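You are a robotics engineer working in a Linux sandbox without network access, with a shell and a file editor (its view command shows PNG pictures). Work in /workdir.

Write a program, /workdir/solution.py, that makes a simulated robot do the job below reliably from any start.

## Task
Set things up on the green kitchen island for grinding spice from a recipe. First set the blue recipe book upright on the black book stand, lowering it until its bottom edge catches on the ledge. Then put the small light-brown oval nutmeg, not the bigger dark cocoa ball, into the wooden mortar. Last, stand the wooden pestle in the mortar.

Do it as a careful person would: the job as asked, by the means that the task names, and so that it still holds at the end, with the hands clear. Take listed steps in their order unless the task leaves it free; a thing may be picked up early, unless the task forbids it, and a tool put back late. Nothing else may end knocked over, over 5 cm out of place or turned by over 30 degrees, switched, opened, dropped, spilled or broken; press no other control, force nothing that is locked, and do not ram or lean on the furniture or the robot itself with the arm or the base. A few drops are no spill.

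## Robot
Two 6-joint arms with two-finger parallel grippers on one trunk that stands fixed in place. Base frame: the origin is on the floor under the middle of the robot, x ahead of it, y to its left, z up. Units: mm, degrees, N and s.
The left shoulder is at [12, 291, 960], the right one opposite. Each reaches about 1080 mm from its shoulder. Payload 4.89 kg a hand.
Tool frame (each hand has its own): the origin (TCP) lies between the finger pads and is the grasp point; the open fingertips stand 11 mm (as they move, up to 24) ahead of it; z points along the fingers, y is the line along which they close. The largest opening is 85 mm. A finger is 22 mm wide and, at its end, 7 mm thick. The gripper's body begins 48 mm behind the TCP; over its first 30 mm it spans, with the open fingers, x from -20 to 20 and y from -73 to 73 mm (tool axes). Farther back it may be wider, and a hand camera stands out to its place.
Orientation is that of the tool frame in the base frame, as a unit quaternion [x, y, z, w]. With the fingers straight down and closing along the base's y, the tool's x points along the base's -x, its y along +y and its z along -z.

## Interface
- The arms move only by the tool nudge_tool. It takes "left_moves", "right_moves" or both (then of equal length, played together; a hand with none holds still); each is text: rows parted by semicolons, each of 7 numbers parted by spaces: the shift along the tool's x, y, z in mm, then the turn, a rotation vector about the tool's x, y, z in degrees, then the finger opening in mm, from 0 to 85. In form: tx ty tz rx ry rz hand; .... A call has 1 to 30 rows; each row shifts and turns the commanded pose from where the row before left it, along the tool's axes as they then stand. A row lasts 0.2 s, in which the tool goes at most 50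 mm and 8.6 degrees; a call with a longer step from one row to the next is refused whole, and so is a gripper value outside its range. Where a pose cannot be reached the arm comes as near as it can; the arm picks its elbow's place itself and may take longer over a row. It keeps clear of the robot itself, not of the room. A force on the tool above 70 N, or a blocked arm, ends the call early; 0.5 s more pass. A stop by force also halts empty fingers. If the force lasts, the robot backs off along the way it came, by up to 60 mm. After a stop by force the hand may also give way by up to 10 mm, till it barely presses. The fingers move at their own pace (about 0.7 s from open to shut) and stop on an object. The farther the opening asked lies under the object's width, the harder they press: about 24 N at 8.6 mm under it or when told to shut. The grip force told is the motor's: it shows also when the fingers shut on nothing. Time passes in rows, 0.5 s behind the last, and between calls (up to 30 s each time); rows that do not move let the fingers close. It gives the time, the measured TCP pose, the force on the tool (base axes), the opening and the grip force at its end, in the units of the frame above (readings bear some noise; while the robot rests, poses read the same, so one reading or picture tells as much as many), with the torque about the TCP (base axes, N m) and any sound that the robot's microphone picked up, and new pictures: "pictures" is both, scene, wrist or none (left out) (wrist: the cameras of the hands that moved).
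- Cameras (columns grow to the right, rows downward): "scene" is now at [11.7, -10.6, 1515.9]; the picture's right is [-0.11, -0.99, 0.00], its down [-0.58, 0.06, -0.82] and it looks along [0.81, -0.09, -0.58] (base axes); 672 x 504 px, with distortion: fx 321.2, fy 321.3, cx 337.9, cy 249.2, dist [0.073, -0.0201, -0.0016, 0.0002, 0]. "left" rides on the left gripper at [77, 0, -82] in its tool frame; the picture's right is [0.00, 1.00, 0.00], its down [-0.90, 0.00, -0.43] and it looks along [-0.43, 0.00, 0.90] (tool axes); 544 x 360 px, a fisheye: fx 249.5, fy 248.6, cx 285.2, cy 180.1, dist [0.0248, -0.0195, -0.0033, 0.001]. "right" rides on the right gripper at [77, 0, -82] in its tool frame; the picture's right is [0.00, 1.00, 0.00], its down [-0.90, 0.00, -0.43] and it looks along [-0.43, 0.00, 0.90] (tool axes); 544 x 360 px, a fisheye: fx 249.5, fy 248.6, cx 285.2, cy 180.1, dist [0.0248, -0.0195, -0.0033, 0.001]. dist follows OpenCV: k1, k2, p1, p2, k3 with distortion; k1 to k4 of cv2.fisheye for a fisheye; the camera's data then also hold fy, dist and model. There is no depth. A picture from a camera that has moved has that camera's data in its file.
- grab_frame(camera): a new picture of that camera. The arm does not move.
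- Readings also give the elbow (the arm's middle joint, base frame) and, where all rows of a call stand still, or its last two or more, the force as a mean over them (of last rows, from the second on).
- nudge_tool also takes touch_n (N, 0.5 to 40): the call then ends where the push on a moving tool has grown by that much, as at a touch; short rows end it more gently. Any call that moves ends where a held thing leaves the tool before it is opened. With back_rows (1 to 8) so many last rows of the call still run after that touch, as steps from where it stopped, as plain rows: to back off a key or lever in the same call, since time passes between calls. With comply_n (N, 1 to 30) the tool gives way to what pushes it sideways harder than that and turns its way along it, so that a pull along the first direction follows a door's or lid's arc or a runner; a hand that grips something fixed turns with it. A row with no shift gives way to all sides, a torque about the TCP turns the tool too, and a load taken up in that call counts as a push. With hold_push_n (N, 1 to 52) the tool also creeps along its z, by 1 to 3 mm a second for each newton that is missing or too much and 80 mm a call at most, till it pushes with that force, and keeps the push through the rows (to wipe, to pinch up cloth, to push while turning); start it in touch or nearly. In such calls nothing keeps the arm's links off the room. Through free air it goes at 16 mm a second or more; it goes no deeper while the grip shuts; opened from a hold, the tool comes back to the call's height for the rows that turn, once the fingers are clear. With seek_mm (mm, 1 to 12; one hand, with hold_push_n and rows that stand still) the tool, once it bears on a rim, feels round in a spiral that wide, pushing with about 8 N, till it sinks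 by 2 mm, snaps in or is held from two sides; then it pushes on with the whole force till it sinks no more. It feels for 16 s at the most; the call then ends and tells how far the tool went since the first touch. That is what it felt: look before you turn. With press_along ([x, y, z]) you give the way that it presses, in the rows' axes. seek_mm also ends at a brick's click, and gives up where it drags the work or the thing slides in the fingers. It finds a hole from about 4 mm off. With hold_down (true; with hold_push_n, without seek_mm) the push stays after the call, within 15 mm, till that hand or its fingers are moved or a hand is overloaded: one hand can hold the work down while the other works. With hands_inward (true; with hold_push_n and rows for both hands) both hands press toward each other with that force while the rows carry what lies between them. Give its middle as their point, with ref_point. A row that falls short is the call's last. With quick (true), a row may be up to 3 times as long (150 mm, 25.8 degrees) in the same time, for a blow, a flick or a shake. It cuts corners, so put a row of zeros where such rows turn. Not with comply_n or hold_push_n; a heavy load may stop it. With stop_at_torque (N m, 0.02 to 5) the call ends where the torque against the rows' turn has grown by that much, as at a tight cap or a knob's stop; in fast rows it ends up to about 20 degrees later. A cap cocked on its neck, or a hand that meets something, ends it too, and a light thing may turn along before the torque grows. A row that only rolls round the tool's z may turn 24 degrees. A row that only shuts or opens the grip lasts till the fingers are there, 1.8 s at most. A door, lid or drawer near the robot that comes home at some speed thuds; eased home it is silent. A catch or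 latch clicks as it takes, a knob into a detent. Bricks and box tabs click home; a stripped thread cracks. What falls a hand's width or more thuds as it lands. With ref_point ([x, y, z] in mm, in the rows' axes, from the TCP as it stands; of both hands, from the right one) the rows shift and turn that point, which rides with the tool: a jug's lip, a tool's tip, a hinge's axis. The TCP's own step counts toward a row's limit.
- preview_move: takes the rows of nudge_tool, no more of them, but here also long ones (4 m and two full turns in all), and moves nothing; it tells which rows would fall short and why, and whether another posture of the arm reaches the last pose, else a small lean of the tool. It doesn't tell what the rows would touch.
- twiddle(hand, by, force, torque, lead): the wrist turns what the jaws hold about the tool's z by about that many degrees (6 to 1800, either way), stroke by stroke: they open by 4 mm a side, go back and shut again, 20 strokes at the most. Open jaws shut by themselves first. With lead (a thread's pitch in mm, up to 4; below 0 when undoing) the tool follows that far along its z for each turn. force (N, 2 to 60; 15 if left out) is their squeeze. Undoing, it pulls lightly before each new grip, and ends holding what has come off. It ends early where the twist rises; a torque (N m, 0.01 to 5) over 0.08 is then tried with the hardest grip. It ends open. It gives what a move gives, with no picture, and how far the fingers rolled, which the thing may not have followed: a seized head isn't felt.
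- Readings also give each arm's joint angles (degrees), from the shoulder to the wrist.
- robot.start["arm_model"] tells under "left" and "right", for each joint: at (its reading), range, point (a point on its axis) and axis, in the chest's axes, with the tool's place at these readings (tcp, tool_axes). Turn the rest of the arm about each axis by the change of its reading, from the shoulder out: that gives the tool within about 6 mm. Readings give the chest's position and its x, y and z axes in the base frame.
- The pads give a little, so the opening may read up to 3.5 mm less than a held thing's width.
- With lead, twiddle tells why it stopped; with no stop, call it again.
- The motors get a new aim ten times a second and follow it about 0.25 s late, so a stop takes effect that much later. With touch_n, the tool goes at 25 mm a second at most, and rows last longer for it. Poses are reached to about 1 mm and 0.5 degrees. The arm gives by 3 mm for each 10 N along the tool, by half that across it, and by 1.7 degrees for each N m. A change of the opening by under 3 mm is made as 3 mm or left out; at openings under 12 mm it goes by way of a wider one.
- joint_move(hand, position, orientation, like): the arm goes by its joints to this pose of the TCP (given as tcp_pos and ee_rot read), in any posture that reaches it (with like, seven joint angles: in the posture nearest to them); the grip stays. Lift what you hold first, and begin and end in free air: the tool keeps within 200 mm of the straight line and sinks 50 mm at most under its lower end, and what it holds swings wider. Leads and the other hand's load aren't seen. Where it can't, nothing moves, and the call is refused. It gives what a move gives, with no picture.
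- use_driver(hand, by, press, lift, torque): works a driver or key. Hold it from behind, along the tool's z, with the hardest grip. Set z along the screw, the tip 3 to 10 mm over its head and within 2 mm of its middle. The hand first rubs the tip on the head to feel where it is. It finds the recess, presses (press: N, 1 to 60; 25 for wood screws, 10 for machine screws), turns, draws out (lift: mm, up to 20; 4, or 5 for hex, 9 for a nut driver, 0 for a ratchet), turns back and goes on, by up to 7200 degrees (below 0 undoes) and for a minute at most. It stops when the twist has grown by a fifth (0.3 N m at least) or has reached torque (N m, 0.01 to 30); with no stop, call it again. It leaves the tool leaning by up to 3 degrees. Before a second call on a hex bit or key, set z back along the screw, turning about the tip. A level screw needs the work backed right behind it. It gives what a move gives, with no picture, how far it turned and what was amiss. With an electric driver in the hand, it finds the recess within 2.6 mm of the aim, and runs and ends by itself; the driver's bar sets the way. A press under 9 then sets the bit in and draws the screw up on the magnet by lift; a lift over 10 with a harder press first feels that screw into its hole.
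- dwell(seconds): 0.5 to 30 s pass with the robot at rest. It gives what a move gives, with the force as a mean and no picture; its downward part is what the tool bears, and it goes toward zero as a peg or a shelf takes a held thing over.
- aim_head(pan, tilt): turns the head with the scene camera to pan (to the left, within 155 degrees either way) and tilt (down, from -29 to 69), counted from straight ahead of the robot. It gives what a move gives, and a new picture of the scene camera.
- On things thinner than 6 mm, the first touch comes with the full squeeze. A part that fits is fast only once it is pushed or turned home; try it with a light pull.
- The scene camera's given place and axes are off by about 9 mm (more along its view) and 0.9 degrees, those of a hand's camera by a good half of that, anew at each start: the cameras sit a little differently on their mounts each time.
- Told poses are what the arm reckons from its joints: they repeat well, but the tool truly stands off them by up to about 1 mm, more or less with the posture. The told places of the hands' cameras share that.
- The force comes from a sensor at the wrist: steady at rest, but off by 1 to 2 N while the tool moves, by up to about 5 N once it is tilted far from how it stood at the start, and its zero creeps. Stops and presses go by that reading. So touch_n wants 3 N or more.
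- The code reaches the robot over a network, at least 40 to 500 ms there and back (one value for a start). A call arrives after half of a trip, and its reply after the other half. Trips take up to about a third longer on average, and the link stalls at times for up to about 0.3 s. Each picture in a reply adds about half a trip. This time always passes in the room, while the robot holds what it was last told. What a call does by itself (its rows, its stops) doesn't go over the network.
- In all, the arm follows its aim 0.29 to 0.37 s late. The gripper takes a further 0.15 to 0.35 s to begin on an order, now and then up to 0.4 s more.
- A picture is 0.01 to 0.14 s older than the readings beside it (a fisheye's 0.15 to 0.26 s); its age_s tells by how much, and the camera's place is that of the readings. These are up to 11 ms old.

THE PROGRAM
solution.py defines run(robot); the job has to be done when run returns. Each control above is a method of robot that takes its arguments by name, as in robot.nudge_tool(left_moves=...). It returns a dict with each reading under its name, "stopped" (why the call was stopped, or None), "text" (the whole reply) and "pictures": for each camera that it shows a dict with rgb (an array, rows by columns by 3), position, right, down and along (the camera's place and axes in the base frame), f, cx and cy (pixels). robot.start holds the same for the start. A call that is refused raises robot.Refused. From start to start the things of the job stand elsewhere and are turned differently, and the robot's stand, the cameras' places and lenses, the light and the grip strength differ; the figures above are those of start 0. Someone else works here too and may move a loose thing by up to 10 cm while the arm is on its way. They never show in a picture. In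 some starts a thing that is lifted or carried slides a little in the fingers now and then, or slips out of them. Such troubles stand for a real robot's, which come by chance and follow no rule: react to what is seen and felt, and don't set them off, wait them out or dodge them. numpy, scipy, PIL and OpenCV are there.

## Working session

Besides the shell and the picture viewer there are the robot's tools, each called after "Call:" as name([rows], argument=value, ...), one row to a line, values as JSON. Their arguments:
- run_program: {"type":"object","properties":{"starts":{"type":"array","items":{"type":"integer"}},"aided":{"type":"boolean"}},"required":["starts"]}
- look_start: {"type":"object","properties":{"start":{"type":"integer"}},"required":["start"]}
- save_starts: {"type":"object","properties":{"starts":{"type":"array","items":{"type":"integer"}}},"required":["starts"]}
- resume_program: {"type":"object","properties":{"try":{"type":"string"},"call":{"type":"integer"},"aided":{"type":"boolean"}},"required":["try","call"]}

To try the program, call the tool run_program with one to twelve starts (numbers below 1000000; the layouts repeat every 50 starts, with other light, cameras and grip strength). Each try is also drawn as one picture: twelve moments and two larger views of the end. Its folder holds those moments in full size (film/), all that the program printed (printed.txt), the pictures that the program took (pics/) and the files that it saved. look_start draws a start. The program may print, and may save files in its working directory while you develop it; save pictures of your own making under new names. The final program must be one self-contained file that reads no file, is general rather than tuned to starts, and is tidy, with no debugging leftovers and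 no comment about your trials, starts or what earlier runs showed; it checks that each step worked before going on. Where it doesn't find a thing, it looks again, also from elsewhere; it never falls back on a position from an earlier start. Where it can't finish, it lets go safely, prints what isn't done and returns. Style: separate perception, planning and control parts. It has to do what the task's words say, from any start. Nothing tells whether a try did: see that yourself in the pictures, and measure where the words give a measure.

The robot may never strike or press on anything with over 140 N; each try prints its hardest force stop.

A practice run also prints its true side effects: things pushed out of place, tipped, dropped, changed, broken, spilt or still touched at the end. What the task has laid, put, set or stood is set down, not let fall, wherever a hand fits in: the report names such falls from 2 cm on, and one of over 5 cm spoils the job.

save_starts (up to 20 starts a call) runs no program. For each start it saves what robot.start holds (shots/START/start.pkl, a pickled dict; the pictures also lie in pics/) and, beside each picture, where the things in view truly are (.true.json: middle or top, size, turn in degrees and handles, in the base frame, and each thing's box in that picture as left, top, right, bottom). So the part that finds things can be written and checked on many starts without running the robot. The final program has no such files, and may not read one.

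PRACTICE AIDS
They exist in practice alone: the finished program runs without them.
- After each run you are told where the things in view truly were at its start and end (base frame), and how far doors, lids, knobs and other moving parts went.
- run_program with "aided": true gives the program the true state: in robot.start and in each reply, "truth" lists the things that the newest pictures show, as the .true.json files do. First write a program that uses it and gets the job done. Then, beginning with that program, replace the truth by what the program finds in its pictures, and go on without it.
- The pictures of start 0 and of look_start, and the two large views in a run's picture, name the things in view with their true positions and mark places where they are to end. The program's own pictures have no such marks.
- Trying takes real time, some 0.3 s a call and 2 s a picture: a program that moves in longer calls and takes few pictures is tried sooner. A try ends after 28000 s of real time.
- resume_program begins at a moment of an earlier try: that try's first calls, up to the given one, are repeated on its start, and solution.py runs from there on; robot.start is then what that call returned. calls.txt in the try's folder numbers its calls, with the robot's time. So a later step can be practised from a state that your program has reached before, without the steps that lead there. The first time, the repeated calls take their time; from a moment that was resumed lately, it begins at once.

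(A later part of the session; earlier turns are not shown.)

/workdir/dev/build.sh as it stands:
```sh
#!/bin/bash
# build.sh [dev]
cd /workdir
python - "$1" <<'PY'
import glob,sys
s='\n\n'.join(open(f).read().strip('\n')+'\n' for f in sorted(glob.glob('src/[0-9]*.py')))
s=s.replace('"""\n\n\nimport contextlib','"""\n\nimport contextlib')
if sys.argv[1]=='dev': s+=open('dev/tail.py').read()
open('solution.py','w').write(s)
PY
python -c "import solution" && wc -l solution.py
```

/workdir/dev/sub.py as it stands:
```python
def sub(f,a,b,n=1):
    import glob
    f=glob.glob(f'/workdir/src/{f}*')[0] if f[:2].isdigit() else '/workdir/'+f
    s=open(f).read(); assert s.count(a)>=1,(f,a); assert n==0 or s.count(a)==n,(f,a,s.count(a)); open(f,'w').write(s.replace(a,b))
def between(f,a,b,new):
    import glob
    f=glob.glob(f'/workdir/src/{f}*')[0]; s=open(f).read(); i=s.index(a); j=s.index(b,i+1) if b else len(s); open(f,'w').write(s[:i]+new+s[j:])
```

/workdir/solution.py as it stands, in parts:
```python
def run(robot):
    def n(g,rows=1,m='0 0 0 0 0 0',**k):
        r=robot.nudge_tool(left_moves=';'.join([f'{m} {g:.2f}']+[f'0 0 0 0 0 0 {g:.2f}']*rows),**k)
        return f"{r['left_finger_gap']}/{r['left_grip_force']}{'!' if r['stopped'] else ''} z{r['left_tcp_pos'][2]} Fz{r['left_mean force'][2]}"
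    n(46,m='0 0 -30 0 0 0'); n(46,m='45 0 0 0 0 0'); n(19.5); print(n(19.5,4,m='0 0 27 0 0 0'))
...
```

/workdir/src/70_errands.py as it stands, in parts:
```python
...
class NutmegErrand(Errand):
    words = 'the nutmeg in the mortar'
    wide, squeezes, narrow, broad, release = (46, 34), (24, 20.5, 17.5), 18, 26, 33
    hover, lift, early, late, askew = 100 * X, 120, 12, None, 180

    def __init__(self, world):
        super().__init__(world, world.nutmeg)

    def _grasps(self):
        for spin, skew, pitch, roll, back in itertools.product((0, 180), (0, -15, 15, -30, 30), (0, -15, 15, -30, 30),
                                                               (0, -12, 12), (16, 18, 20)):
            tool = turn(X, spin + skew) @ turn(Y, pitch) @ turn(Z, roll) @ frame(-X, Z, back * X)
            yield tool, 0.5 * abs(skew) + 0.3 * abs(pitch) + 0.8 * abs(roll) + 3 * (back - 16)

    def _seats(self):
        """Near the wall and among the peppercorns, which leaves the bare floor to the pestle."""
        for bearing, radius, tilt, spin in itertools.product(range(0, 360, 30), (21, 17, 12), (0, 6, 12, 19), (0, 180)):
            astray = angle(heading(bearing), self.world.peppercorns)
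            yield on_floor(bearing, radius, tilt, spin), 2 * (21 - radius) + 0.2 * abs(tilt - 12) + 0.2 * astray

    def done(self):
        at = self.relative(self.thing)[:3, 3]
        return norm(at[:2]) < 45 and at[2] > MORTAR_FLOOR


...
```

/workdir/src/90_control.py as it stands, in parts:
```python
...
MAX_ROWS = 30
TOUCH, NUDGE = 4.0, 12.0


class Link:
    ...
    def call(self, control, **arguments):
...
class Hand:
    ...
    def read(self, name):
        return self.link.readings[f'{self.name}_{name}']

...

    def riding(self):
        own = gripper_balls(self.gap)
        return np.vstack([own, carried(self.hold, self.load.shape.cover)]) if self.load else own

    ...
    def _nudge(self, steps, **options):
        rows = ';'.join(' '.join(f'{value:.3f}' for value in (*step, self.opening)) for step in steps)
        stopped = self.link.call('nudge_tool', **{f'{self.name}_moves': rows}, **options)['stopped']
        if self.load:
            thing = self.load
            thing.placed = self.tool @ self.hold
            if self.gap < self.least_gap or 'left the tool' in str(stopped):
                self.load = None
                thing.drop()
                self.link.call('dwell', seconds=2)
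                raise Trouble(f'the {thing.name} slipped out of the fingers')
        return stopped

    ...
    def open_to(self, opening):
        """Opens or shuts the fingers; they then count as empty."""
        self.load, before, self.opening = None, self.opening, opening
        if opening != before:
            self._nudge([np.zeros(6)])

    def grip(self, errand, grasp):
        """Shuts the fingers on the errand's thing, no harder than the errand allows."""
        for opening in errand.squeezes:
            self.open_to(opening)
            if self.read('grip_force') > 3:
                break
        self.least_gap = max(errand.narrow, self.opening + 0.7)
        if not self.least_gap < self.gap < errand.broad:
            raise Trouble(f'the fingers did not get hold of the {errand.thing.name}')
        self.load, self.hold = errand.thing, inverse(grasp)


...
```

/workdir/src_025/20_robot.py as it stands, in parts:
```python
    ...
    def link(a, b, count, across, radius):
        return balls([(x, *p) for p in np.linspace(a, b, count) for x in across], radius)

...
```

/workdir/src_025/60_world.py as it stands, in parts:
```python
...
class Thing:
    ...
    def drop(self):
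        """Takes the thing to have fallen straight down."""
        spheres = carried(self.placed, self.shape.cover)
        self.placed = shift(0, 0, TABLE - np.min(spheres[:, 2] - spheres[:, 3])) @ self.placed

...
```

```bash
cd /workdir && cat src/60_world.py
```

```text
# =============================================================================
# Perception: the things and the room between them
# =============================================================================

CELL = 8.0
CORNER = np.array([300.0, -680.0, TABLE + CELL / 2])
CELLS = (112, 176, 20)
NEAR = 130.0
FAIR, CLEAR = 0.4, 0.62


def cell_centres(layer):
    return CORNER + CELL * lattice(range(CELLS[0]), range(CELLS[1]), [layer])[:, :, 0]


class Thing:
    """A shape, where it was last seen, and the ways in which it can lie.

    rests are its poses on the table, over the base frame's origin, and seats its poses in the frame of
    the host that it is to end on. spread and freedom tell how far a fit may leave the former and the latter.
    A large thing can pivot in the fingers, and is not easily mistaken; it is astray while it is seen to be gone.
    """

    def __init__(self, name, shape, rests, spread, host=None, seats=(), freedom=None):
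        self.name, self.shape, self.rests, self.spread = name, shape, rests, spread
        self.host, self.seats, self.freedom = host, np.array(seats), freedom
        self.large = shape.radius > 50
        self.placed, self.evidence = None, 0
        self.sure = self.charted = self.astray = False

    def seen_at(self, sighting):
        """Moves the thing to a sighting; one that differs little is averaged with those before it."""
        change = difference(self.placed, sighting.placed)
        steady = norm(change[:3]) < 6.5 and norm(change[3:]) < 4
        self.evidence = sighting.seen + steady * min(self.evidence, 300)
        self.placed = self.placed @ twist(change * sighting.seen / self.evidence)

    def drop(self):
        """Takes the thing to have fallen straight down."""
        spheres = carried(self.placed, self.shape.cover)
        self.placed = shift(0, 0, TABLE - np.min(spheres[:, 2] - spheres[:, 3])) @ self.placed

    def near_host(self, within):
        return self.host is not None and norm((self.centre - self.host.centre)[:2]) < within

    @property
    def centre(self):
        return apply(self.placed, self.shape.middle)

    def distance(self, points, limit):
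        """The distance from each point to the thing; limit where it is surely farther."""
        result = np.full(points.shape[:-1], float(limit))
        near = norm(points - self.centre) < self.shape.radius + limit
        result[near] = self.shape.distance(apply(inverse(self.placed), points[near]))
        return result


def rough_poses(thing, views, allowed):
    """Yields poses on the table in which the pictures show the thing's colours in its shape, best first."""

    @cache
    def layer(colour, index):
        """How well a layer of cells shows a colour: in any view for the table, else in the near ones."""
        cells = cell_centres(index)
        pixels = [view.project(cells) for view in views]
        shown = np.array([pick(view.uncovered, at) for view, at in zip(views, pixels)])
        match = shown * [pick(view.colours[colour], at) for view, at in zip(views, pixels)]
        near = np.array([(450 / np.maximum(norm(cells - view.eye), 350)) ** 3 for view in views])
        mean = np.sum(near * match, axis=0) / (np.sum(near * shown, axis=0) + 0.3)
        return np.pad(match.max(axis=0) if colour == 'table' else mean, border)

    border = math.ceil(2 * thing.shape.radius / CELL) + 4
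    scores = np.zeros((len(thing.rests),) + CELLS[:2], np.float32)
    points = np.array([mark[0] for mark in thing.shape.marks])
    for score, rest in zip(scores, thing.rests):
        cells = np.round((apply(rest, points) - Z * CORNER[2]) / CELL).astype(int) + [border, border, 0]
        for (i, j, k), (_, colour, weight) in zip(cells, thing.shape.marks):
            score += weight * layer(colour, max(k, 0))[i:i + CELLS[0], j:j + CELLS[1]]
    scores[:, ~allowed] = -1
    while True:
        best, i, j = np.unravel_index(scores.argmax(), scores.shape)
        yield shift(CORNER[:2] + CELL * np.array([i, j]), 0) @ thing.rests[best]
        alike = [norm(difference(thing.rests[best], rest)[3:]) < 40 for rest in thing.rests]
        scores[alike, max(i - 4, 0):i + 5, max(j - 4, 0):j + 5] = -1


class Clutter:
    """The room over the table through which no picture has seen the bare top."""

    def __init__(self):
        self.top = np.zeros(CELLS[:2], np.uint8)
        self.full = np.ones(CELLS, bool)
        self._field = None

    def carve(self, view):
        bare = view.colours['table'] * view.uncovered
        self.top |= pick(bare, view.project(cell_centres(0))) > 0.7
        cells = np.argwhere(self.full)
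        self.full[tuple(cells[pick(bare, view.project(CORNER + CELL * cells)) > 0.7].T)] = False
        self._field = None

    def leave_out(self, thing):
        """Drops the cells of a thing that has a model of its own."""
        cells = np.argwhere(self.full)
        points = CORNER + CELL * cells
        own = np.any([thing.distance(points - Z * drop, 20) < 14 for drop in range(0, 260, 20)], axis=0)
        self.full[tuple(cells[own].T)] = False
        self._field = None

    def table(self):
        """The spots that belong to the table top."""
        seen = np.argwhere(ndimage.binary_opening(self.top, iterations=2))[:, ::-1].astype(np.int32)
        if not len(seen):
            return np.ones(CELLS[:2], bool)
        corners = cv2.boxPoints(cv2.minAreaRect(seen)).round().astype(np.int32)
        return cv2.fillConvexPoly(np.zeros_like(self.top), corners, 1) > 0

    def bare(self, points):
        """Whether the bare top has been seen under each point."""
        index = np.moveaxis((points - CORNER)[..., :2] / CELL, -1, 0)
        return ndimage.map_coordinates(self.top, index, order=0) > 0

    def heights(self):
        """How many cells high the clutter stands on each spot of the table; a lid may float over clear glass."""
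        full = self.full & ndimage.binary_erosion(self.table(), iterations=2, border_value=1)[..., None]
        standing = ndimage.binary_opening(full[..., :5].any(axis=-1), np.ones((2, 2)))
        full &= ndimage.binary_dilation(standing, iterations=3)[..., None]
        labels, _ = ndimage.label(full)
        full &= np.isin(labels, labels[standing])
        return np.max(full * np.arange(1, CELLS[2] + 1), axis=-1)

    def distance(self, points):
        if self._field is None:
            empty = np.arange(CELLS[2] + 14) >= self.heights()[..., None]
            self._field = CELL * (ndimage.distance_transform_edt(empty) - ndimage.distance_transform_edt(~empty)
                                  + np.where(empty, -0.5, 0.5))
        index = np.moveaxis((points - CORNER) / CELL, -1, 0)
        return ndimage.map_coordinates(self._field, index, order=1, cval=200)


class World:
    """All that is known of the things and of the clutter round them."""

    def __init__(self):
        yaws, bearings = range(0, 360, 15), range(0, 360, 30)
        on_table = shift(0, 0, TABLE)
        self.stand = Thing('book stand', STAND, [turn(Z, yaw) @ on_table for yaw in yaws], (40, 40, 0.3, 0, 0, 20))
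        self.mortar = Thing('mortar', MORTAR, [on_table], (40, 40, 0.3, 0, 0, 0))
        self.pot = Thing('pot', POT, [on_table], (40, 40, 0.3, 0, 0, 0))
        self.book = Thing(
            'recipe book', BOOK,
            [turn(Z, yaw) @ shift(0, 0, TABLE + 4) @ turn(X, -lean) @ shift(0, -8, 115)
             for yaw in yaws for lean in (15, 30, 45, 65, 90)], (30, 30, 30, 20, 10, 20),
            self.stand, [on_ledge(24.5, 0, aside) for aside in (0, -25, 25)] + [on_ledge(18, inset=26)],
            (20, 20, 10, 10, 10, 10))
        self.pestle = Thing(
            'pestle', PESTLE, [frame(heading(yaw), Z, Z * (TABLE + 20.5)) for yaw in yaws], (0.5, 40, 40, 20, 0.5, 0),
            self.mortar, [on_foot(bearing, *way) for bearing in bearings for way in ((21, 0), (15, 22), (-38, 52))],
            (20, 20, 6, 20, 20, 0))
        self.nutmeg = Thing(
            'nutmeg', NUTMEG, [frame(heading(yaw), Z, Z * (TABLE + 10.3)) for yaw in range(0, 180, 45)],
            (0.2, 40, 40, 90, 0, 0),
            self.mortar, [on_floor(bearing, 22) for bearing in bearings] + [on_floor(0, 0)], (2, 20, 20, 60, 0, 0))
        self.things = (self.mortar, self.stand, self.pot, self.book, self.pestle, self.nutmeg)
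        self.clutter = Clutter()
        self.peppercorns = np.zeros(3)

    def known(self, *but):
        return [thing for thing in self.things if thing.placed is not None and thing not in but]

    def fit(self, thing, guesses, views, spread, axes=None):
        """The best sighting that one of the guessed poses leads to."""

        def refine(guess, reaches):
            nearest = sorted(views, key=lambda view: norm(view.eye - apply(guess, thing.shape.middle)))[:6]
            return align(thing.shape, guess, spread, nearest, self.known(thing, self.nutmeg), reaches,
                         guess if axes is None else axes)

        if len(guesses) > 2:
            rough = sorted((refine(guess, REACHES[:4]) for guess in guesses), key=lambda sighting: -sighting.rating)
            guesses = [sighting.placed for sighting in rough[:2]]
        return max((refine(guess, REACHES) for guess in guesses), key=lambda sighting: sighting.rating)

    def search(self, thing, views, within=np.inf):
        """The best sighting of the thing on the table, anywhere or near where it was."""
        spots = cell_centres(1)
        allowed = self.clutter.table()
        if np.isfinite(within):
            allowed &= norm((spots - thing.centre)[..., :2]) < within
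        if thing.charted:
            allowed &= self.clutter.distance(spots) > 0
        if thing is not self.book:
            for other in self.known(thing, self.nutmeg):
                allowed &= other.distance(spots, 10) > 5
        guesses, sightings = rough_poses(thing, views, allowed), []
        while len(sightings) < 4 and not any(sighting.rating > CLEAR for sighting in sightings):
            sighting = self.fit(thing, list(itertools.islice(guesses, 8)), views, thing.spread)
            if thing.charted and self.clutter.distance(apply(sighting.placed, [thing.shape.middle])) < 0:
                sighting.support = 0.0
            sightings.append(sighting)
        return max(sightings, key=lambda sighting: sighting.rating)

    def _settle(self, thing, sighting, views, least=FAIR):
        """Takes a sighting as true if the pictures bear it out; what sits on the thing has moved with it."""
        thing.sure = sighting.rating > least
        if not thing.sure:
            return False
        if thing.charted and norm((sighting.placed - thing.placed)[:3, 3]) > 8:
            for guest in self.known():
                if guest.host is thing and guest.sure and guest.near_host(60):
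                    guest.placed = sighting.placed @ inverse(thing.placed) @ guest.placed
        thing.seen_at(sighting)
        if not thing.charted:
            self.clutter.leave_out(thing)
            thing.charted = True
        if self.mortar in (thing, thing.host):
            sides = [speckled_side(self.mortar, view, [self.pestle]) for view in views]
            self.peppercorns = 0.8 * self.peppercorns + sum(sides)
        return True

    def chart(self, views):
        """Finds all things, and the clutter, in the pictures of a survey."""
        for view in views:
            self.clutter.carve(view)
        for thing in self.things:
            thing.placed = self.search(thing, views).placed
        for thing in self.things:
            self._settle(thing, self.fit(thing, [thing.placed], views, thing.spread), views)

    def locate(self, thing, views, within=NEAR, least=FAIR):
        """Tells whether the thing is found where it was, on the table near by, on its host or in the pot.

        It takes better evidence to believe that the thing has moved than that it has not.
        """
        stayed = self.fit(thing, [thing.placed], views, thing.freedom if thing.near_host(70) else thing.spread)
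        rivals = [(stayed, 0)]
        if stayed.rating < CLEAR:
            rivals.append((self.search(thing, views, within), 0.16))
            if thing.near_host(within + 50):
                rivals.append((self.fit(thing, thing.host.placed @ thing.seats, views, thing.freedom), 0.05))
        if thing is self.book and stayed.rating < FAIR and self.pot.distance(thing.centre, within) < within:
            fallen = [self.pot.placed @ in_pot(bearing, lean) for bearing in range(0, 360, 20) for lean in (38, -38)]
            rivals.append((self.fit(thing, fallen, views, thing.spread), 0.16))
        best, doubt = max(rivals, key=lambda rival: rival[0].rating - rival[1])
        found = self._settle(thing, best, views, least + doubt * (0.4 if thing.large else 1))
        thing.astray = thing.large and not found and stayed.support < 0.3 and stayed.seen > 50
        return found

    def follow(self, hand, views, least=FAIR):
        """Finds how the held thing has slid and turned between the finger pads; tells whether the views show it."""
        thing, tool = hand.load, hand.tool
        firm, loose = (1.5, 0.7, 1.5, 0.7, 0.7, 0.7), (12, 0.7, 12, 0.7, 12, 0.7)
        sightings = [self.fit(thing, [tool @ hand.hold], views, spread, tool) for spread in (firm, loose)]
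        if max(sighting.rating for sighting in sightings) < CLEAR:
            guesses = [shift(-drop * Z) @ tool @ turn(Y, swing) @ hand.hold
                       for drop in (0, 20, 40) for swing in range(-56, 57, 8)]
            sightings.append(self.fit(thing, guesses, views, loose, tool))
        doubts = np.array([0, 0.5, 0.8][:len(sightings)]) / math.sqrt(sightings[0].seen + 10)
        best = sightings[np.argmax([sighting.rating for sighting in sightings] - doubts)]
        if best.rating > least:
            thing.placed, hand.hold = best.placed, inverse(tool) @ best.placed
        return best.rating > least
```

```bash
cd /workdir && sed -i "s/left_mean force/left_wrist_force/" solution.py && cat solution.py
```

```text
def run(robot):
    def n(g,rows=1,m='0 0 0 0 0 0',**k):
        r=robot.nudge_tool(left_moves=';'.join([f'{m} {g:.2f}']+[f'0 0 0 0 0 0 {g:.2f}']*rows),**k)
        return f"{r['left_finger_gap']}/{r['left_grip_force']}{'!' if r['stopped'] else ''} z{r['left_tcp_pos'][2]} Fz{r['left_wrist_force'][2]}"
    n(46,m='0 0 -30 0 0 0'); n(46,m='45 0 0 0 0 0'); n(19.5); print(n(19.5,4,m='0 0 27 0 0 0'))
    for _ in range(12):
        print(n(19.5,4,m='0 0 0.6 0 0 0'))
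    n(19.5,m='0 0 -30 0 0 0')
```

Call:
resume_program(try="029_start218", call=61, aided=true)

```text
start 218: the program ran to its end; ended at 213 s after 17 calls; force stops 0; side effects: none; picture: runs/035_start218/film.png
truly, at the start (base frame, mm): recipe book middle [588.0, -340.0, 1048.0], turned -90.0 degrees; book stand middle [762.0, -61.0, 1041.0], turned 73.0 degrees; nutmeg middle [462.0, 269.0, 950.0], turned 180.0 degrees; wooden mortar middle [704.0, 219.0, 993.0], turned 38.0 degrees; pestle middle [759.0, 414.0, 961.0], turned -180.0 degrees
truly, at the end (base frame, mm): recipe book middle [761.0, -54.0, 1059.0], turned 73.0 degrees; book stand middle [762.0, -60.0, 1041.0], turned 73.0 degrees; nutmeg middle [462.0, 269.0, 950.0], turned 180.0 degrees; wooden mortar middle [704.0, 219.0, 993.0], turned 38.0 degrees; pestle middle [759.0, 414.0, 961.0], turned -180.0 degrees; cocoa ball middle [520.0, 280.0, 956.0], turned 90.0 degrees; lid middle [710.0, 520.0, 1052.0], turned -100.0 degrees; red peas storage jar middle [710.0, 520.0, 999.0], turned -100.0 degrees
19.2/0.1 z969.7 Fz0.6
19.2/0.1 z968.6 Fz0.8
19.2/0.1 z968.6 Fz1.0
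19.2/0.0 z967.8 Fz1.0
19.2/0.0 z967.8 Fz1.0
19.2/0.1 z966.8 Fz0.6
19.2/0.1 z965.7 Fz0.6
19.2/0.1 z965.7 Fz0.6
19.2/0.0 z964.8 Fz0.8
19.2/0.0 z964.8 Fz0.7
19.2/0.0 z964.1 Fz2.0
19.2/0.1 z964.1 Fz3.6
19.2/0.1 z964.0 Fz6.3
```

```bash
cd /workdir && for d in runs/02[789]_*; do echo "$(basename $d) $(grep -m1 'g0.00/' $d/log.txt | sed 's/.*g0.00\///; s/ F.*//') | $(grep -m1 -B2 'g17.5/' $d/log.txt | awk '{printf "%s z%s %s %s; ", $1, $(NF>0?7:7), $8, $9}' | cut -c1-110)"; done
```

```text
027_start200  | 
027_start201  | 
027_start202 16.1 44.1N | 58 z966] g24.0/24.4 0.1N; 59 z966] g20.5/20.4 1.0N; 60 z966] g17.5/19.6 9.4N; 
027_start203 16.0 34.3N | 61 z966] g24.0/24.4 0.0N; 62 z966] g20.5/20.4 0.0N; 63 z966] g17.5/19.2 5.0N; 
027_start204  | 
027_start206  | 
027_start207 15.9 41.6N | 63 z967] g24.0/24.3 0.0N; 64 z967] g20.5/20.7 0.4N; 65 z967] g17.5/19.5 9.1N; 
027_start209 16.1 20.0N | 71 z967] g24.0/23.6 0.1N; 72 z967] g20.5/20.8 0.0N; 73 z967] g17.5/19.9 4.7N; 
027_start210 16.0 22.7N | 66 z967] g24.0/24.5 0.0N; 67 z967] g20.5/20.4 0.2N; 68 z967] g17.5/19.7 6.2N; 
027_start211  | 
027_start212  | 
027_start214  | 
028_start200 16.0 29.8N | 66 z-124 966] g24.0/24.4; 67 z-124 966] g20.5/20.4; 68 z-124 966] g17.5/19.2; 
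028_start201 16.0 36.2N | 59 z966] g24.0/24.3 0.1N; 60 z966] g20.5/20.8 0.8N; 61 z966] g17.5/20.0 8.2N; 
028_start204 16.1 26.6N | 59 z966] g24.0/23.5 0.1N; 60 z966] g20.5/20.5 0.1N; 61 z966] g17.5/19.6 7.5N; 
028_start206 15.8 37.3N | 56 z967] g24.0/24.5 0.0N; 57 z967] g20.5/20.5 0.1N; 58 z967] g17.5/19.4 4.8N; 
028_start211 16.1 38.8N | 60 z966] g24.0/24.5 0.0N; 61 z966] g20.5/20.9 1.4N; 62 z966] g17.5/19.9 6.4N; 
028_start212 15.9 41.4N | 68 z966] g24.0/24.3 0.1N; 69 z966] g20.5/20.5 0.4N; 70 z966] g17.5/20.0 6.6N; 
028_start214 16.0 28.7N | 58 z966] g24.0/24.4 0.0N; 59 z966] g20.5/20.8 0.3N; 60 z966] g17.5/20.0 5.0N; 
028_start215 17.2 25.7N | 58 z966] g24.0/24.4 0.0N; 59 z966] g20.5/20.8 0.5N; 60 z967] g17.5/20.0 7.2N; 
028_start217 16.1 28.9N | 58 z967] g24.0/23.7 0.0N; 59 z967] g20.5/20.5 0.0N; 60 z967] g17.5/19.6 5.4N; 
028_start218 16.0 43.6N | 91 z967] g24.0/24.5 0.1N; 92 z967] g20.5/20.5 0.1N; 93 z966] g17.5/24.5 0.8N; 
028_start220 16.1 26.8N | 60 z967] g24.0/24.5 0.1N; 61 z967] g20.5/20.4 0.0N; 62 z967] g17.5/19.7 4.6N; 
028_start221 16.0 38.6N | 58 z967] g24.0/24.4 0.1N; 59 z967] g20.5/20.4 0.1N; 60 z967] g17.5/19.2 5.9N; 
029_start218 16.0 44.2N | 62 z966] g24.0/24.5 0.1N; 63 z967] g20.5/20.5 0.1N; 64 z967] g17.5/20.5 0.0N; 
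029_start222 16.0 36.5N | 61 z966] g24.0/24.3 0.1N; 62 z966] g20.5/20.3 0.0N; 63 z966] g17.5/19.6 5.8N; 
029_start224 15.8 24.8N | 60 z966] g24.0/23.8 0.0N; 61 z966] g20.5/20.5 0.0N; 62 z966] g17.5/19.4 5.3N; 
029_start225 16.1 36.8N | 69 z967] g24.0/24.5 0.1N; 70 z967] g20.5/20.4 0.7N; 71 z967] g17.5/19.7 9.1N; 
029_start226 16.0 27.0N | 58 z967] g24.0/24.5 0.1N; 59 z967] g20.5/20.5 0.0N; 60 z967] g17.5/19.2 5.1N; 
029_start228 16.0 43.0N | 62 z966] g24.0/24.5 0.1N; 63 z966] g20.5/20.4 0.0N; 64 z966] g17.5/19.7 6.1N; 
029_start229 16.0 37.5N | 67 z966] g24.0/24.5 0.0N; 68 z966] g20.5/20.3 0.6N; 69 z966] g17.5/19.6 8.2N; 
029_start231 16.0 41.1N | 68 z966] g24.0/24.5 0.1N; 69 z966] g20.5/20.5 0.1N; 70 z966] g17.5/19.2 5.9N; 
029_start232 16.1 39.8N | 59 z968] g24.0/24.5 0.0N; 60 z968] g20.5/20.4 0.0N; 61 z968] g17.5/19.2 7.8N; 
029_start233 16.0 44.4N | 58 z966] g24.0/24.5 0.1N; 59 z966] g20.5/20.9 0.6N; 60 z966] g17.5/20.0 9.8N; 
029_start235 15.9 30.9N | 59 z967] g24.0/23.7 0.0N; 60 z967] g20.5/20.4 0.1N; 61 z967] g17.5/20.0 5.1N; 
029_start266 16.0 25.2N | 91 z967] g24.0/23.6 0.0N; 92 z967] g20.5/20.3 0.2N; 93 z967] g17.5/19.9 4.8N; grep: runs/027_start200/log.txt: No such file or directory
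grep: runs/027_start200/log.txt: No such file or directory
grep: runs/027_start201/log.txt: No such file or directory
grep: runs/027_start201/log.txt: No such file or directory
grep: runs/027_start204/log.txt: No such file or directory
grep: runs/027_start204/log.txt: No such file or directory
grep: runs/027_start206/log.txt: No such file or directory
grep: runs/027_start206/log.txt: No such file or directory
grep: runs/027_start211/log.txt: No such file or directory
grep: runs/027_start211/log.txt: No such file or directory
grep: runs/027_start212/log.txt: No such file or directory
grep: runs/027_start212/log.txt: No such file or directory
grep: runs/027_start214/log.txt: No such file or directory
grep: runs/027_start214/log.txt: No such file or directory
```

```bash
cd /workdir && cat > solution.py <<'E'
def run(robot):
    def n(g,rows=0,m='0 0 0 0 0 0',**k):
        r=robot.nudge_tool(left_moves=';'.join([f'{m} {g:.2f}']+[f'0 0 0 0 0 0 {g:.2f}']*rows),**k)
        return f"{r['left_finger_gap']}/{r['left_grip_force']}{'!' if r['stopped'] else ''}"
    for dz in (0,0,-2.2,0):
        n(30,1,m=f'0 0 {dz} 0 0 0')
        for k in range(2):
            out=[]
            for g in (20.5,19.8,19.2,18.8):
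                n(24); out.append(f'{g}:'+n(g))
            print(dz,*out)
    n(46); n(46,m='0 0 -30 0 0 0')
E
```

```text
(no output)
```

Call:
resume_program(try="029_start218", call=61, aided=true)

```text
start 218: the program ran to its end; ended at 297 s after 70 calls; force stops 0; side effects: none; picture: runs/036_start218/film.png
truly, at the start (base frame, mm): recipe book middle [588.0, -340.0, 1048.0], turned -90.0 degrees; book stand middle [762.0, -61.0, 1041.0], turned 73.0 degrees; nutmeg middle [462.0, 269.0, 950.0], turned 180.0 degrees; wooden mortar middle [704.0, 219.0, 993.0], turned 38.0 degrees; pestle middle [759.0, 414.0, 961.0], turned -180.0 degrees
truly, at the end (base frame, mm): recipe book middle [761.0, -54.0, 1059.0], turned 73.0 degrees; book stand middle [762.0, -60.0, 1041.0], turned 73.0 degrees; nutmeg middle [462.0, 270.0, 950.0], turned -178.0 degrees; wooden mortar middle [704.0, 219.0, 993.0], turned 38.0 degrees; pestle middle [759.0, 414.0, 961.0], turned -180.0 degrees; cocoa ball middle [520.0, 280.0, 956.0], turned 90.0 degrees; red peas storage jar middle [710.0, 520.0, 999.0], turned -100.0 degrees; lid middle [710.0, 520.0, 1052.0], turned -100.0 degrees
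0 20.5:20.5/0.1 19.8:20.5/0.0 19.2:20.0/1.8 18.8:19.5/2.7
0 20.5:20.5/0.0 19.8:20.5/0.1 19.2:19.5/0.6 18.8:19.5/2.6
0 20.5:20.5/0.1 19.8:20.5/0.3 19.2:19.5/1.5 18.8:19.5/3.0
0 20.5:20.5/0.0 19.8:20.5/0.0 19.2:19.5/0.9 18.8:19.5/2.7
-2.2 20.5:20.5/0.1 19.8:20.5/0.0 19.2:19.5/1.2 18.8:19.5/3.2
-2.2 20.5:20.5/0.0 19.8:20.5/0.1 19.2:19.5/1.5 18.8:19.5/2.7
0 20.5:20.5/0.0 19.8:20.5/0.1 19.2:19.5/1.9 18.8:19.5/2.5
0 20.5:20.5/0.1 19.8:20.5/0.1 19.2:19.5/1.4 18.8:19.5/2.9
```

```bash
cd /workdir && cat > solution.py <<'E'
def run(robot):
    def n(g,rows=0,m='0 0 0 0 0 0',**k):
        r=robot.nudge_tool(left_moves=';'.join([f'{m} {g:.2f}']+[f'0 0 0 0 0 0 {g:.2f}']*rows),**k)
        return r
    def s(r): return f"{r['left_grip_force']}{'!' if r['stopped'] else ''}"
    for g in (18.5,17.6):
      for dz in (-4,1.3,1.3,1.4):
        r=n(30,1,m=f'0 0 {dz} 0 0 0')
        out=[]
        for k in range(10):
            n(24); out.append(s(n(g)))
        print(g,r['left_tcp_pos'][2],*out)
    n(46); n(46,m='0 0 -30 0 0 0')
E
```

```text
(no output)
```

Call:
resume_program(try="029_start218", call=61, aided=true)

```text
start 218: the program ran to its end; ended at 444 s after 170 calls; force stops 0; side effects: none; picture: runs/037_start218/film.png
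truly, at the start (base frame, mm): recipe book middle [588.0, -340.0, 1048.0], turned -90.0 degrees; book stand middle [762.0, -61.0, 1041.0], turned 73.0 degrees; nutmeg middle [462.0, 269.0, 950.0], turned 180.0 degrees; wooden mortar middle [704.0, 219.0, 993.0], turned 38.0 degrees; pestle middle [759.0, 414.0, 961.0], turned -180.0 degrees
truly, at the end (base frame, mm): recipe book middle [761.0, -54.0, 1059.0], turned 73.0 degrees; book stand middle [762.0, -60.0, 1041.0], turned 73.0 degrees; nutmeg middle [461.0, 270.0, 950.0], turned -178.0 degrees; wooden mortar middle [704.0, 219.0, 993.0], turned 38.0 degrees; pestle middle [759.0, 414.0, 961.0], turned -180.0 degrees; cocoa ball middle [520.0, 280.0, 956.0], turned 90.0 degrees; red peas storage jar middle [710.0, 520.0, 999.0], turned -100.0 degrees; lid middle [710.0, 520.0, 1052.0], turned -100.0 degrees
18.5 970.5 4.4 4.7 3.9 4.2 4.7 4.6 3.5 4.1 4.9 4.2
18.5 969.2 4.3 4.5 4.3 4.2 3.9 4.0 4.2 4.4 4.5 4.2
18.5 968.3 3.7 4.3 4.3 0.0! 0.1 0.0 0.0 0.0 0.0 0.0
18.5 967.2 0.0 0.0 0.0 0.2 0.0 0.1 0.1 0.1 0.1 0.1
17.6 971.3 0.0 0.5 0.1 0.0 0.1 0.0 0.1 0.1 0.0 0.0
17.6 969.3 0.0 0.0 0.0 0.0 0.1 0.0 0.0 0.1 0.1 0.1
17.6 968.4 0.0 0.0 0.1 0.1 0.0 0.0 0.1 0.1 0.0 0.0
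17.6 966.8 0.0 0.0 0.1 0.1 0.0 0.1 0.0 0.0 0.2 0.1
```

```bash
cd /workdir && ls runs/037_start218 && sed -n '105,125p' runs/037_start218/calls.txt | cut -c1-260
```

```text
calls.txt
film
film.png
printed.txt
solution.py
105 249.4 s nudge_tool
106 251.0 s nudge_tool
107 252.7 s nudge_tool
108 254.1 s nudge_tool
109 255.5 s nudge_tool
110 256.9 s nudge_tool
111 258.5 s nudge_tool
112 260.8 s nudge_tool
113 262.1 s nudge_tool
114 263.5 s nudge_tool
115 265.1 s nudge_tool
116 266.4 s nudge_tool
117 268.0 s nudge_tool
118 269.5 s nudge_tool
119 270.9 s nudge_tool
120 272.5 s nudge_tool
121 273.8 s nudge_tool
122 275.4 s nudge_tool
123 277.0 s nudge_tool
124 278.4 s nudge_tool
125 280.4 s nudge_tool
```

View /workdir/runs/037_start218/film.png

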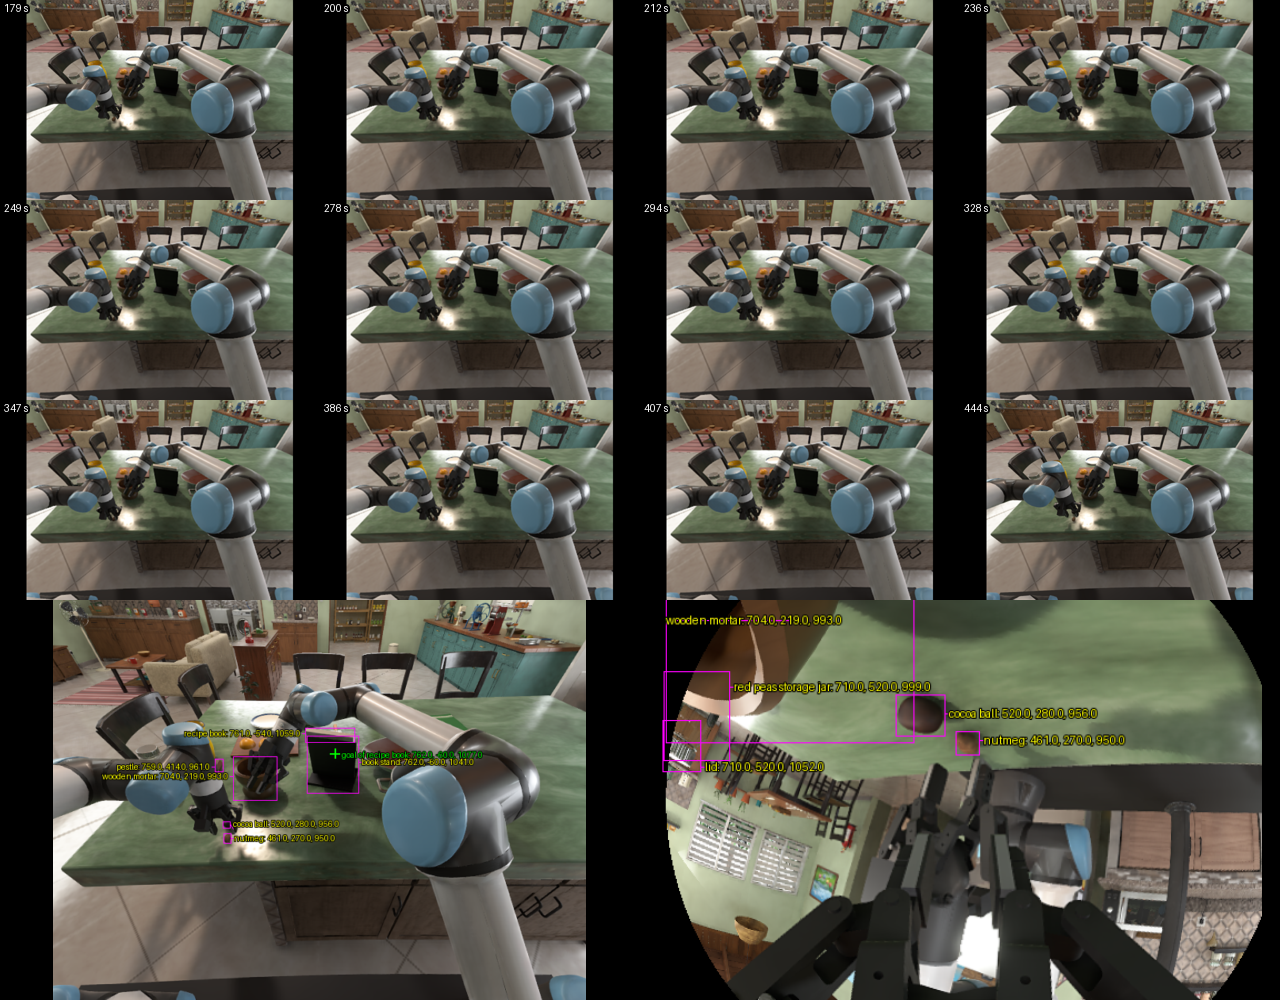

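```bash
cd /workdir && awk '$1>=74 && $1<=100' runs/029_start218/log.txt | cut -c1-175; echo; awk '$1>=88 && $1<=112' runs/028_start218/log.txt | cut -c1-175; cat runs/029_start218/printed.txt
```

```text
 74   211     l 26T [462 270 966] g46.0/45.5 0.1N F[0.5, 0.7, 0.5] 
 75   213     l 1 [462 270 966] g24.0/23.5 0.1N F[0.9, 0.9, 0.4] 
 76   214     l 1 [462 270 966] g20.5/20.8 0.0N F[0.5, 0.8, 0.6] 
 77   216     l 1 [462 270 966] g17.5/17.5 0.1N F[0.8, 0.7, 0.6] 
 78   218     l 1 [462 270 966] g46.0/46.8 0.0N F[0.8, 0.9, 0.5] 
 79   222     l 14 [ 462  270 1056] g46.0/46.8 0.1N F[0.5, 0.4, -0.4] 
 79   222 PRINT Trying again: the fingers did not get hold of the nutmeg.
 81   222   locate nutmeg v2 True [0.74/79] err[1 0 0] true[462 270 950] yaw-179.0 tilt0 up90 pep5/5.7
 81   222 PICK_UP nutmeg
 81   222   grasp left cost26 gap46 so90 at[17  0  5] z[-0.97 -0.   -0.26] phi-75 s-1
 82   227     l 7 [ 490  271 1054] g46.0/46.8 0.1N F[-0.7, 0.4, 0.2] 
 83   233     r 18 [ 341  150 1036] g25.0/25.2 0.1N F[2.5, -1.9, 0.8] 
 85   233   locate nutmeg v2 True [0.60/72 s0.61/72] err[0 1 0] true[462 270 950] yaw-179.0 tilt0 up90 pep5/4.5
 86   242     l 30T [ 478  273 1013] g46.0/46.8 0.0N F[-0.5, 0.1, 0.4] 
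 87   245     l 12T [467 272 968] g46.0/46.8 0.1N F[0.2, -0.6, 0.4] 
 88   247     l 1 [467 272 968] g24.0/23.5 0.0N F[0.2, -0.3, 0.6] 
 89   248     l 1 [467 272 968] g20.5/20.8 0.0N F[0.3, -0.5, 0.5] 
 90   250     l 1 [467 272 968] g17.5/18.0 1.4N F[0.2, -0.5, 0.4] 
 91   252     l 1 [467 272 968] g46.0/46.0 0.0N F[0.1, -0.5, 0.3] 
 92   256     l 14 [ 490  276 1054] g46.0/46.0 0.0N F[-0.6, -0.5, -0.6] 
 92   256 PRINT Trying again: the fingers did not get hold of the nutmeg.
 94   256   locate nutmeg v2 True [0.61/72 s0.62/72 0.00/0] err[0 1 0] true[462 270 950] yaw-178.0 tilt0 up90 pep5/3.6
 94   256 PICK_UP nutmeg
 94   256   grasp left cost29 gap46 so90 at[17  0 -5] z[-0.97  0.    0.26] phi-105 s-1
 95   262     l 9 [ 434  262 1055] g46.0/46.0 0.1N F[1.5, 0.4, 0.3] 
 96   269     r 24 [ 514  172 1105] g25.0/25.2 0.0N F[1.5, -0.4, -1.8] 
 98   269   locate nutmeg v2 True [0.72/83] err[0 0 0] true[462 270 950] yaw-178.0 tilt0 up90 pep5/2.9
 99   277     l 30T [ 439  269 1032] g46.0/46.0 0.1N F[-0.2, 0.5, 0.7] 
100   282     l 17T [458 270 967] g46.0/46.0 0.0N F[0.5, 0.6, 0.1] 

 89   229   locate nutmeg v2 True [0.73/79] err[0 2 0] true[462 269 950] yaw180.0 tilt0 up90 pep7/10.1
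 90   236     l 25T [462 270 967] g46.0/46.5 0.1N F[0.3, 0.2, 0.2] 
 91   238     l 1 [462 270 967] g24.0/24.5 0.1N F[0.4, 0.0, 0.4] 
 92   240     l 1 [462 270 967] g20.5/20.5 0.1N F[0.6, 0.4, 0.7] 
 93   242     l 1 [462 270 966] g17.5/24.5 0.8N F[0.4, 0.0, 0.3] stopped in row 1 (left hand): the held thing left the tool; the commanded pose is now the measured one
 94   243     l 21 [462 270 968] g17.5/18.5 3.2N F[0.2, 0.0, 0.2] stopped in row 1 (left hand): the held thing left the tool; the commanded pose is now the measured one
 95   246 PRINT Trying again: the nutmeg slipped out of the fingers.
 97   246   locate nutmeg v2 True [0.45/32 s0.46/32 0.00/0] err[ 2  0 -1] true[462 270 951] yaw-180.0 tilt0 up90 pep7/8.0
 97   246 PICK_UP nutmeg
 97   246   grasp left cost17 gap46 so90 at[16  0  0] z[-1.  0.  0.] phi-90 s-1
 98   251     l 1 [462 270 968] g46.0/46.0 0.0N F[0.3, -0.1, 0.2] 
 99   253     l 7 [ 464  271 1056] g46.0/46.0 0.0N F[0.6, 0.6, -0.6] 
100   256     r 5 [ 555  175 1087] g25.0/25.2 0.1N F[2.0, 0.2, -2.2] 
102   256   locate nutmeg v2 True [0.79/78] err[1 0 0] true[462 270 950] yaw-177.0 tilt0 up90 pep7/6.4
103   264     l 30T [462 270 974] g46.0/45.5 0.1N F[0.3, 0.4, 0.1] 
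104   265     l 2T [463 270 965] g46.0/45.5 0.1N F[0.6, 0.0, 0.5] 
105   267     l 1 [463 270 966] g24.0/23.5 0.0N F[0.5, 0.0, 0.8] 
106   269     l 1 [463 270 966] g20.5/20.8 0.1N F[0.3, 0.1, 0.7] 
107   270     l 1 [463 270 966] g17.5/18.5 1.5N F[0.7, 0.0, 0.6] 
108   276     l 21 [ 437  279 1080] g17.5/18.5 1.3N F[-0.2, 0.2, 0.0] 
108   276 SET_DOWN nutmeg
108   276   goal at[-10 -18  51] up102
109   283     r 30 [ 403 -450 1352] g25.0/25.2 0.1N F[0.6, 0.7, -0.1] 
110   284     r 3 [ 400 -450 1350] g25.0/25.2 0.1N F[0.5, 0.5, 0.4] 
111   288     l 11 [ 588  250 1118] g17.5/18.5 1.4N F[-0.6, 0.3, 0.2] 
112   296     r 30 [ 664   64 1229] g25.0/25.2 0.0N F[2.4, -1.1, 0.3] 
66 Trying again: the nutmeg slipped out of the fingers.
79 Trying again: the fingers did not get hold of the nutmeg.
92 Trying again: the fingers did not get hold of the nutmeg.
105 Trying again: the fingers did not get hold of the nutmeg.
120 Trying again: the fingers did not get hold of the nutmeg.
133 Trying again: the fingers did not get hold of the nutmeg.
145 Trying again: the fingers did not get hold of the nutmeg.
157 Trying again: the fingers did not get hold of the nutmeg.
169 Trying again: the fingers did not get hold of the nutmeg.
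183 Trying again: the fingers did not get hold of the nutmeg.
197 Trying again: the fingers did not get hold of the nutmeg.
t681 calls253 real1118 cpu84 mem414
```

```bash
cd /workdir/dev && python - <<'E'
from sub import *
sub('70',"""    wide, squeezes, narrow, broad, release = (46, 34), (24, 20.5, 17.5), 18, 26, 33
""","""    wide, narrow, broad, release = (46, 34), 15, 26, 33
    squeezes = (24, 22, 20.5, 19.8, 19.2, 18.7, 18.2, 17.6, 17, 16.3, 15.6)
""")
sub('90',"TOUCH, NUDGE = 4.0, 12.0\n","TOUCH, NUDGE = 4.0, 12.0\nFELT, LEAST_STEP = 1.4, 3.2\n")
sub('90',"""    def riding(self):
""","""    @property
    def holding(self):
        return self.gap > self.least_gap and self.read('grip_force') > FELT / 4

    def riding(self):
""")
sub('90',"""            if self.gap < self.least_gap or 'left the tool' in str(stopped):
                self.load = None
                thing.drop()
                self.link.call('dwell', seconds=2)
                raise""","""            if not self.holding or 'left the tool' in str(stopped):
                self.link.call('dwell', seconds=2)
            if not self.holding:
                self.load = None
                thing.drop()
                raise""")
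sub('90','''        """Shuts the fingers on the errand's thing, no harder than the errand allows."""
        for opening in errand.squeezes:
            self.open_to(opening)
            if self.read('grip_force') > 3:
                break
        self.least_gap = max(errand.narrow, self.opening + 0.7)
        if not self.least_gap < self.gap < errand.broad:
''','''        """Shuts the fingers on the errand's thing till they feel it; a small step is made from a wider opening."""
        for opening in errand.squeezes:
            if self.opening < opening + LEAST_STEP:
                self.open_to(self.opening + LEAST_STEP)
            self.open_to(opening)
            if self.read('grip_force') > FELT:
                break
        self.least_gap = errand.narrow
        if not self.holding or self.gap > errand.broad:
''')
E
cd /workdir; awk 'length>120' src/*.py; dev/build.sh dev
```

```text
2003 solution.py
```

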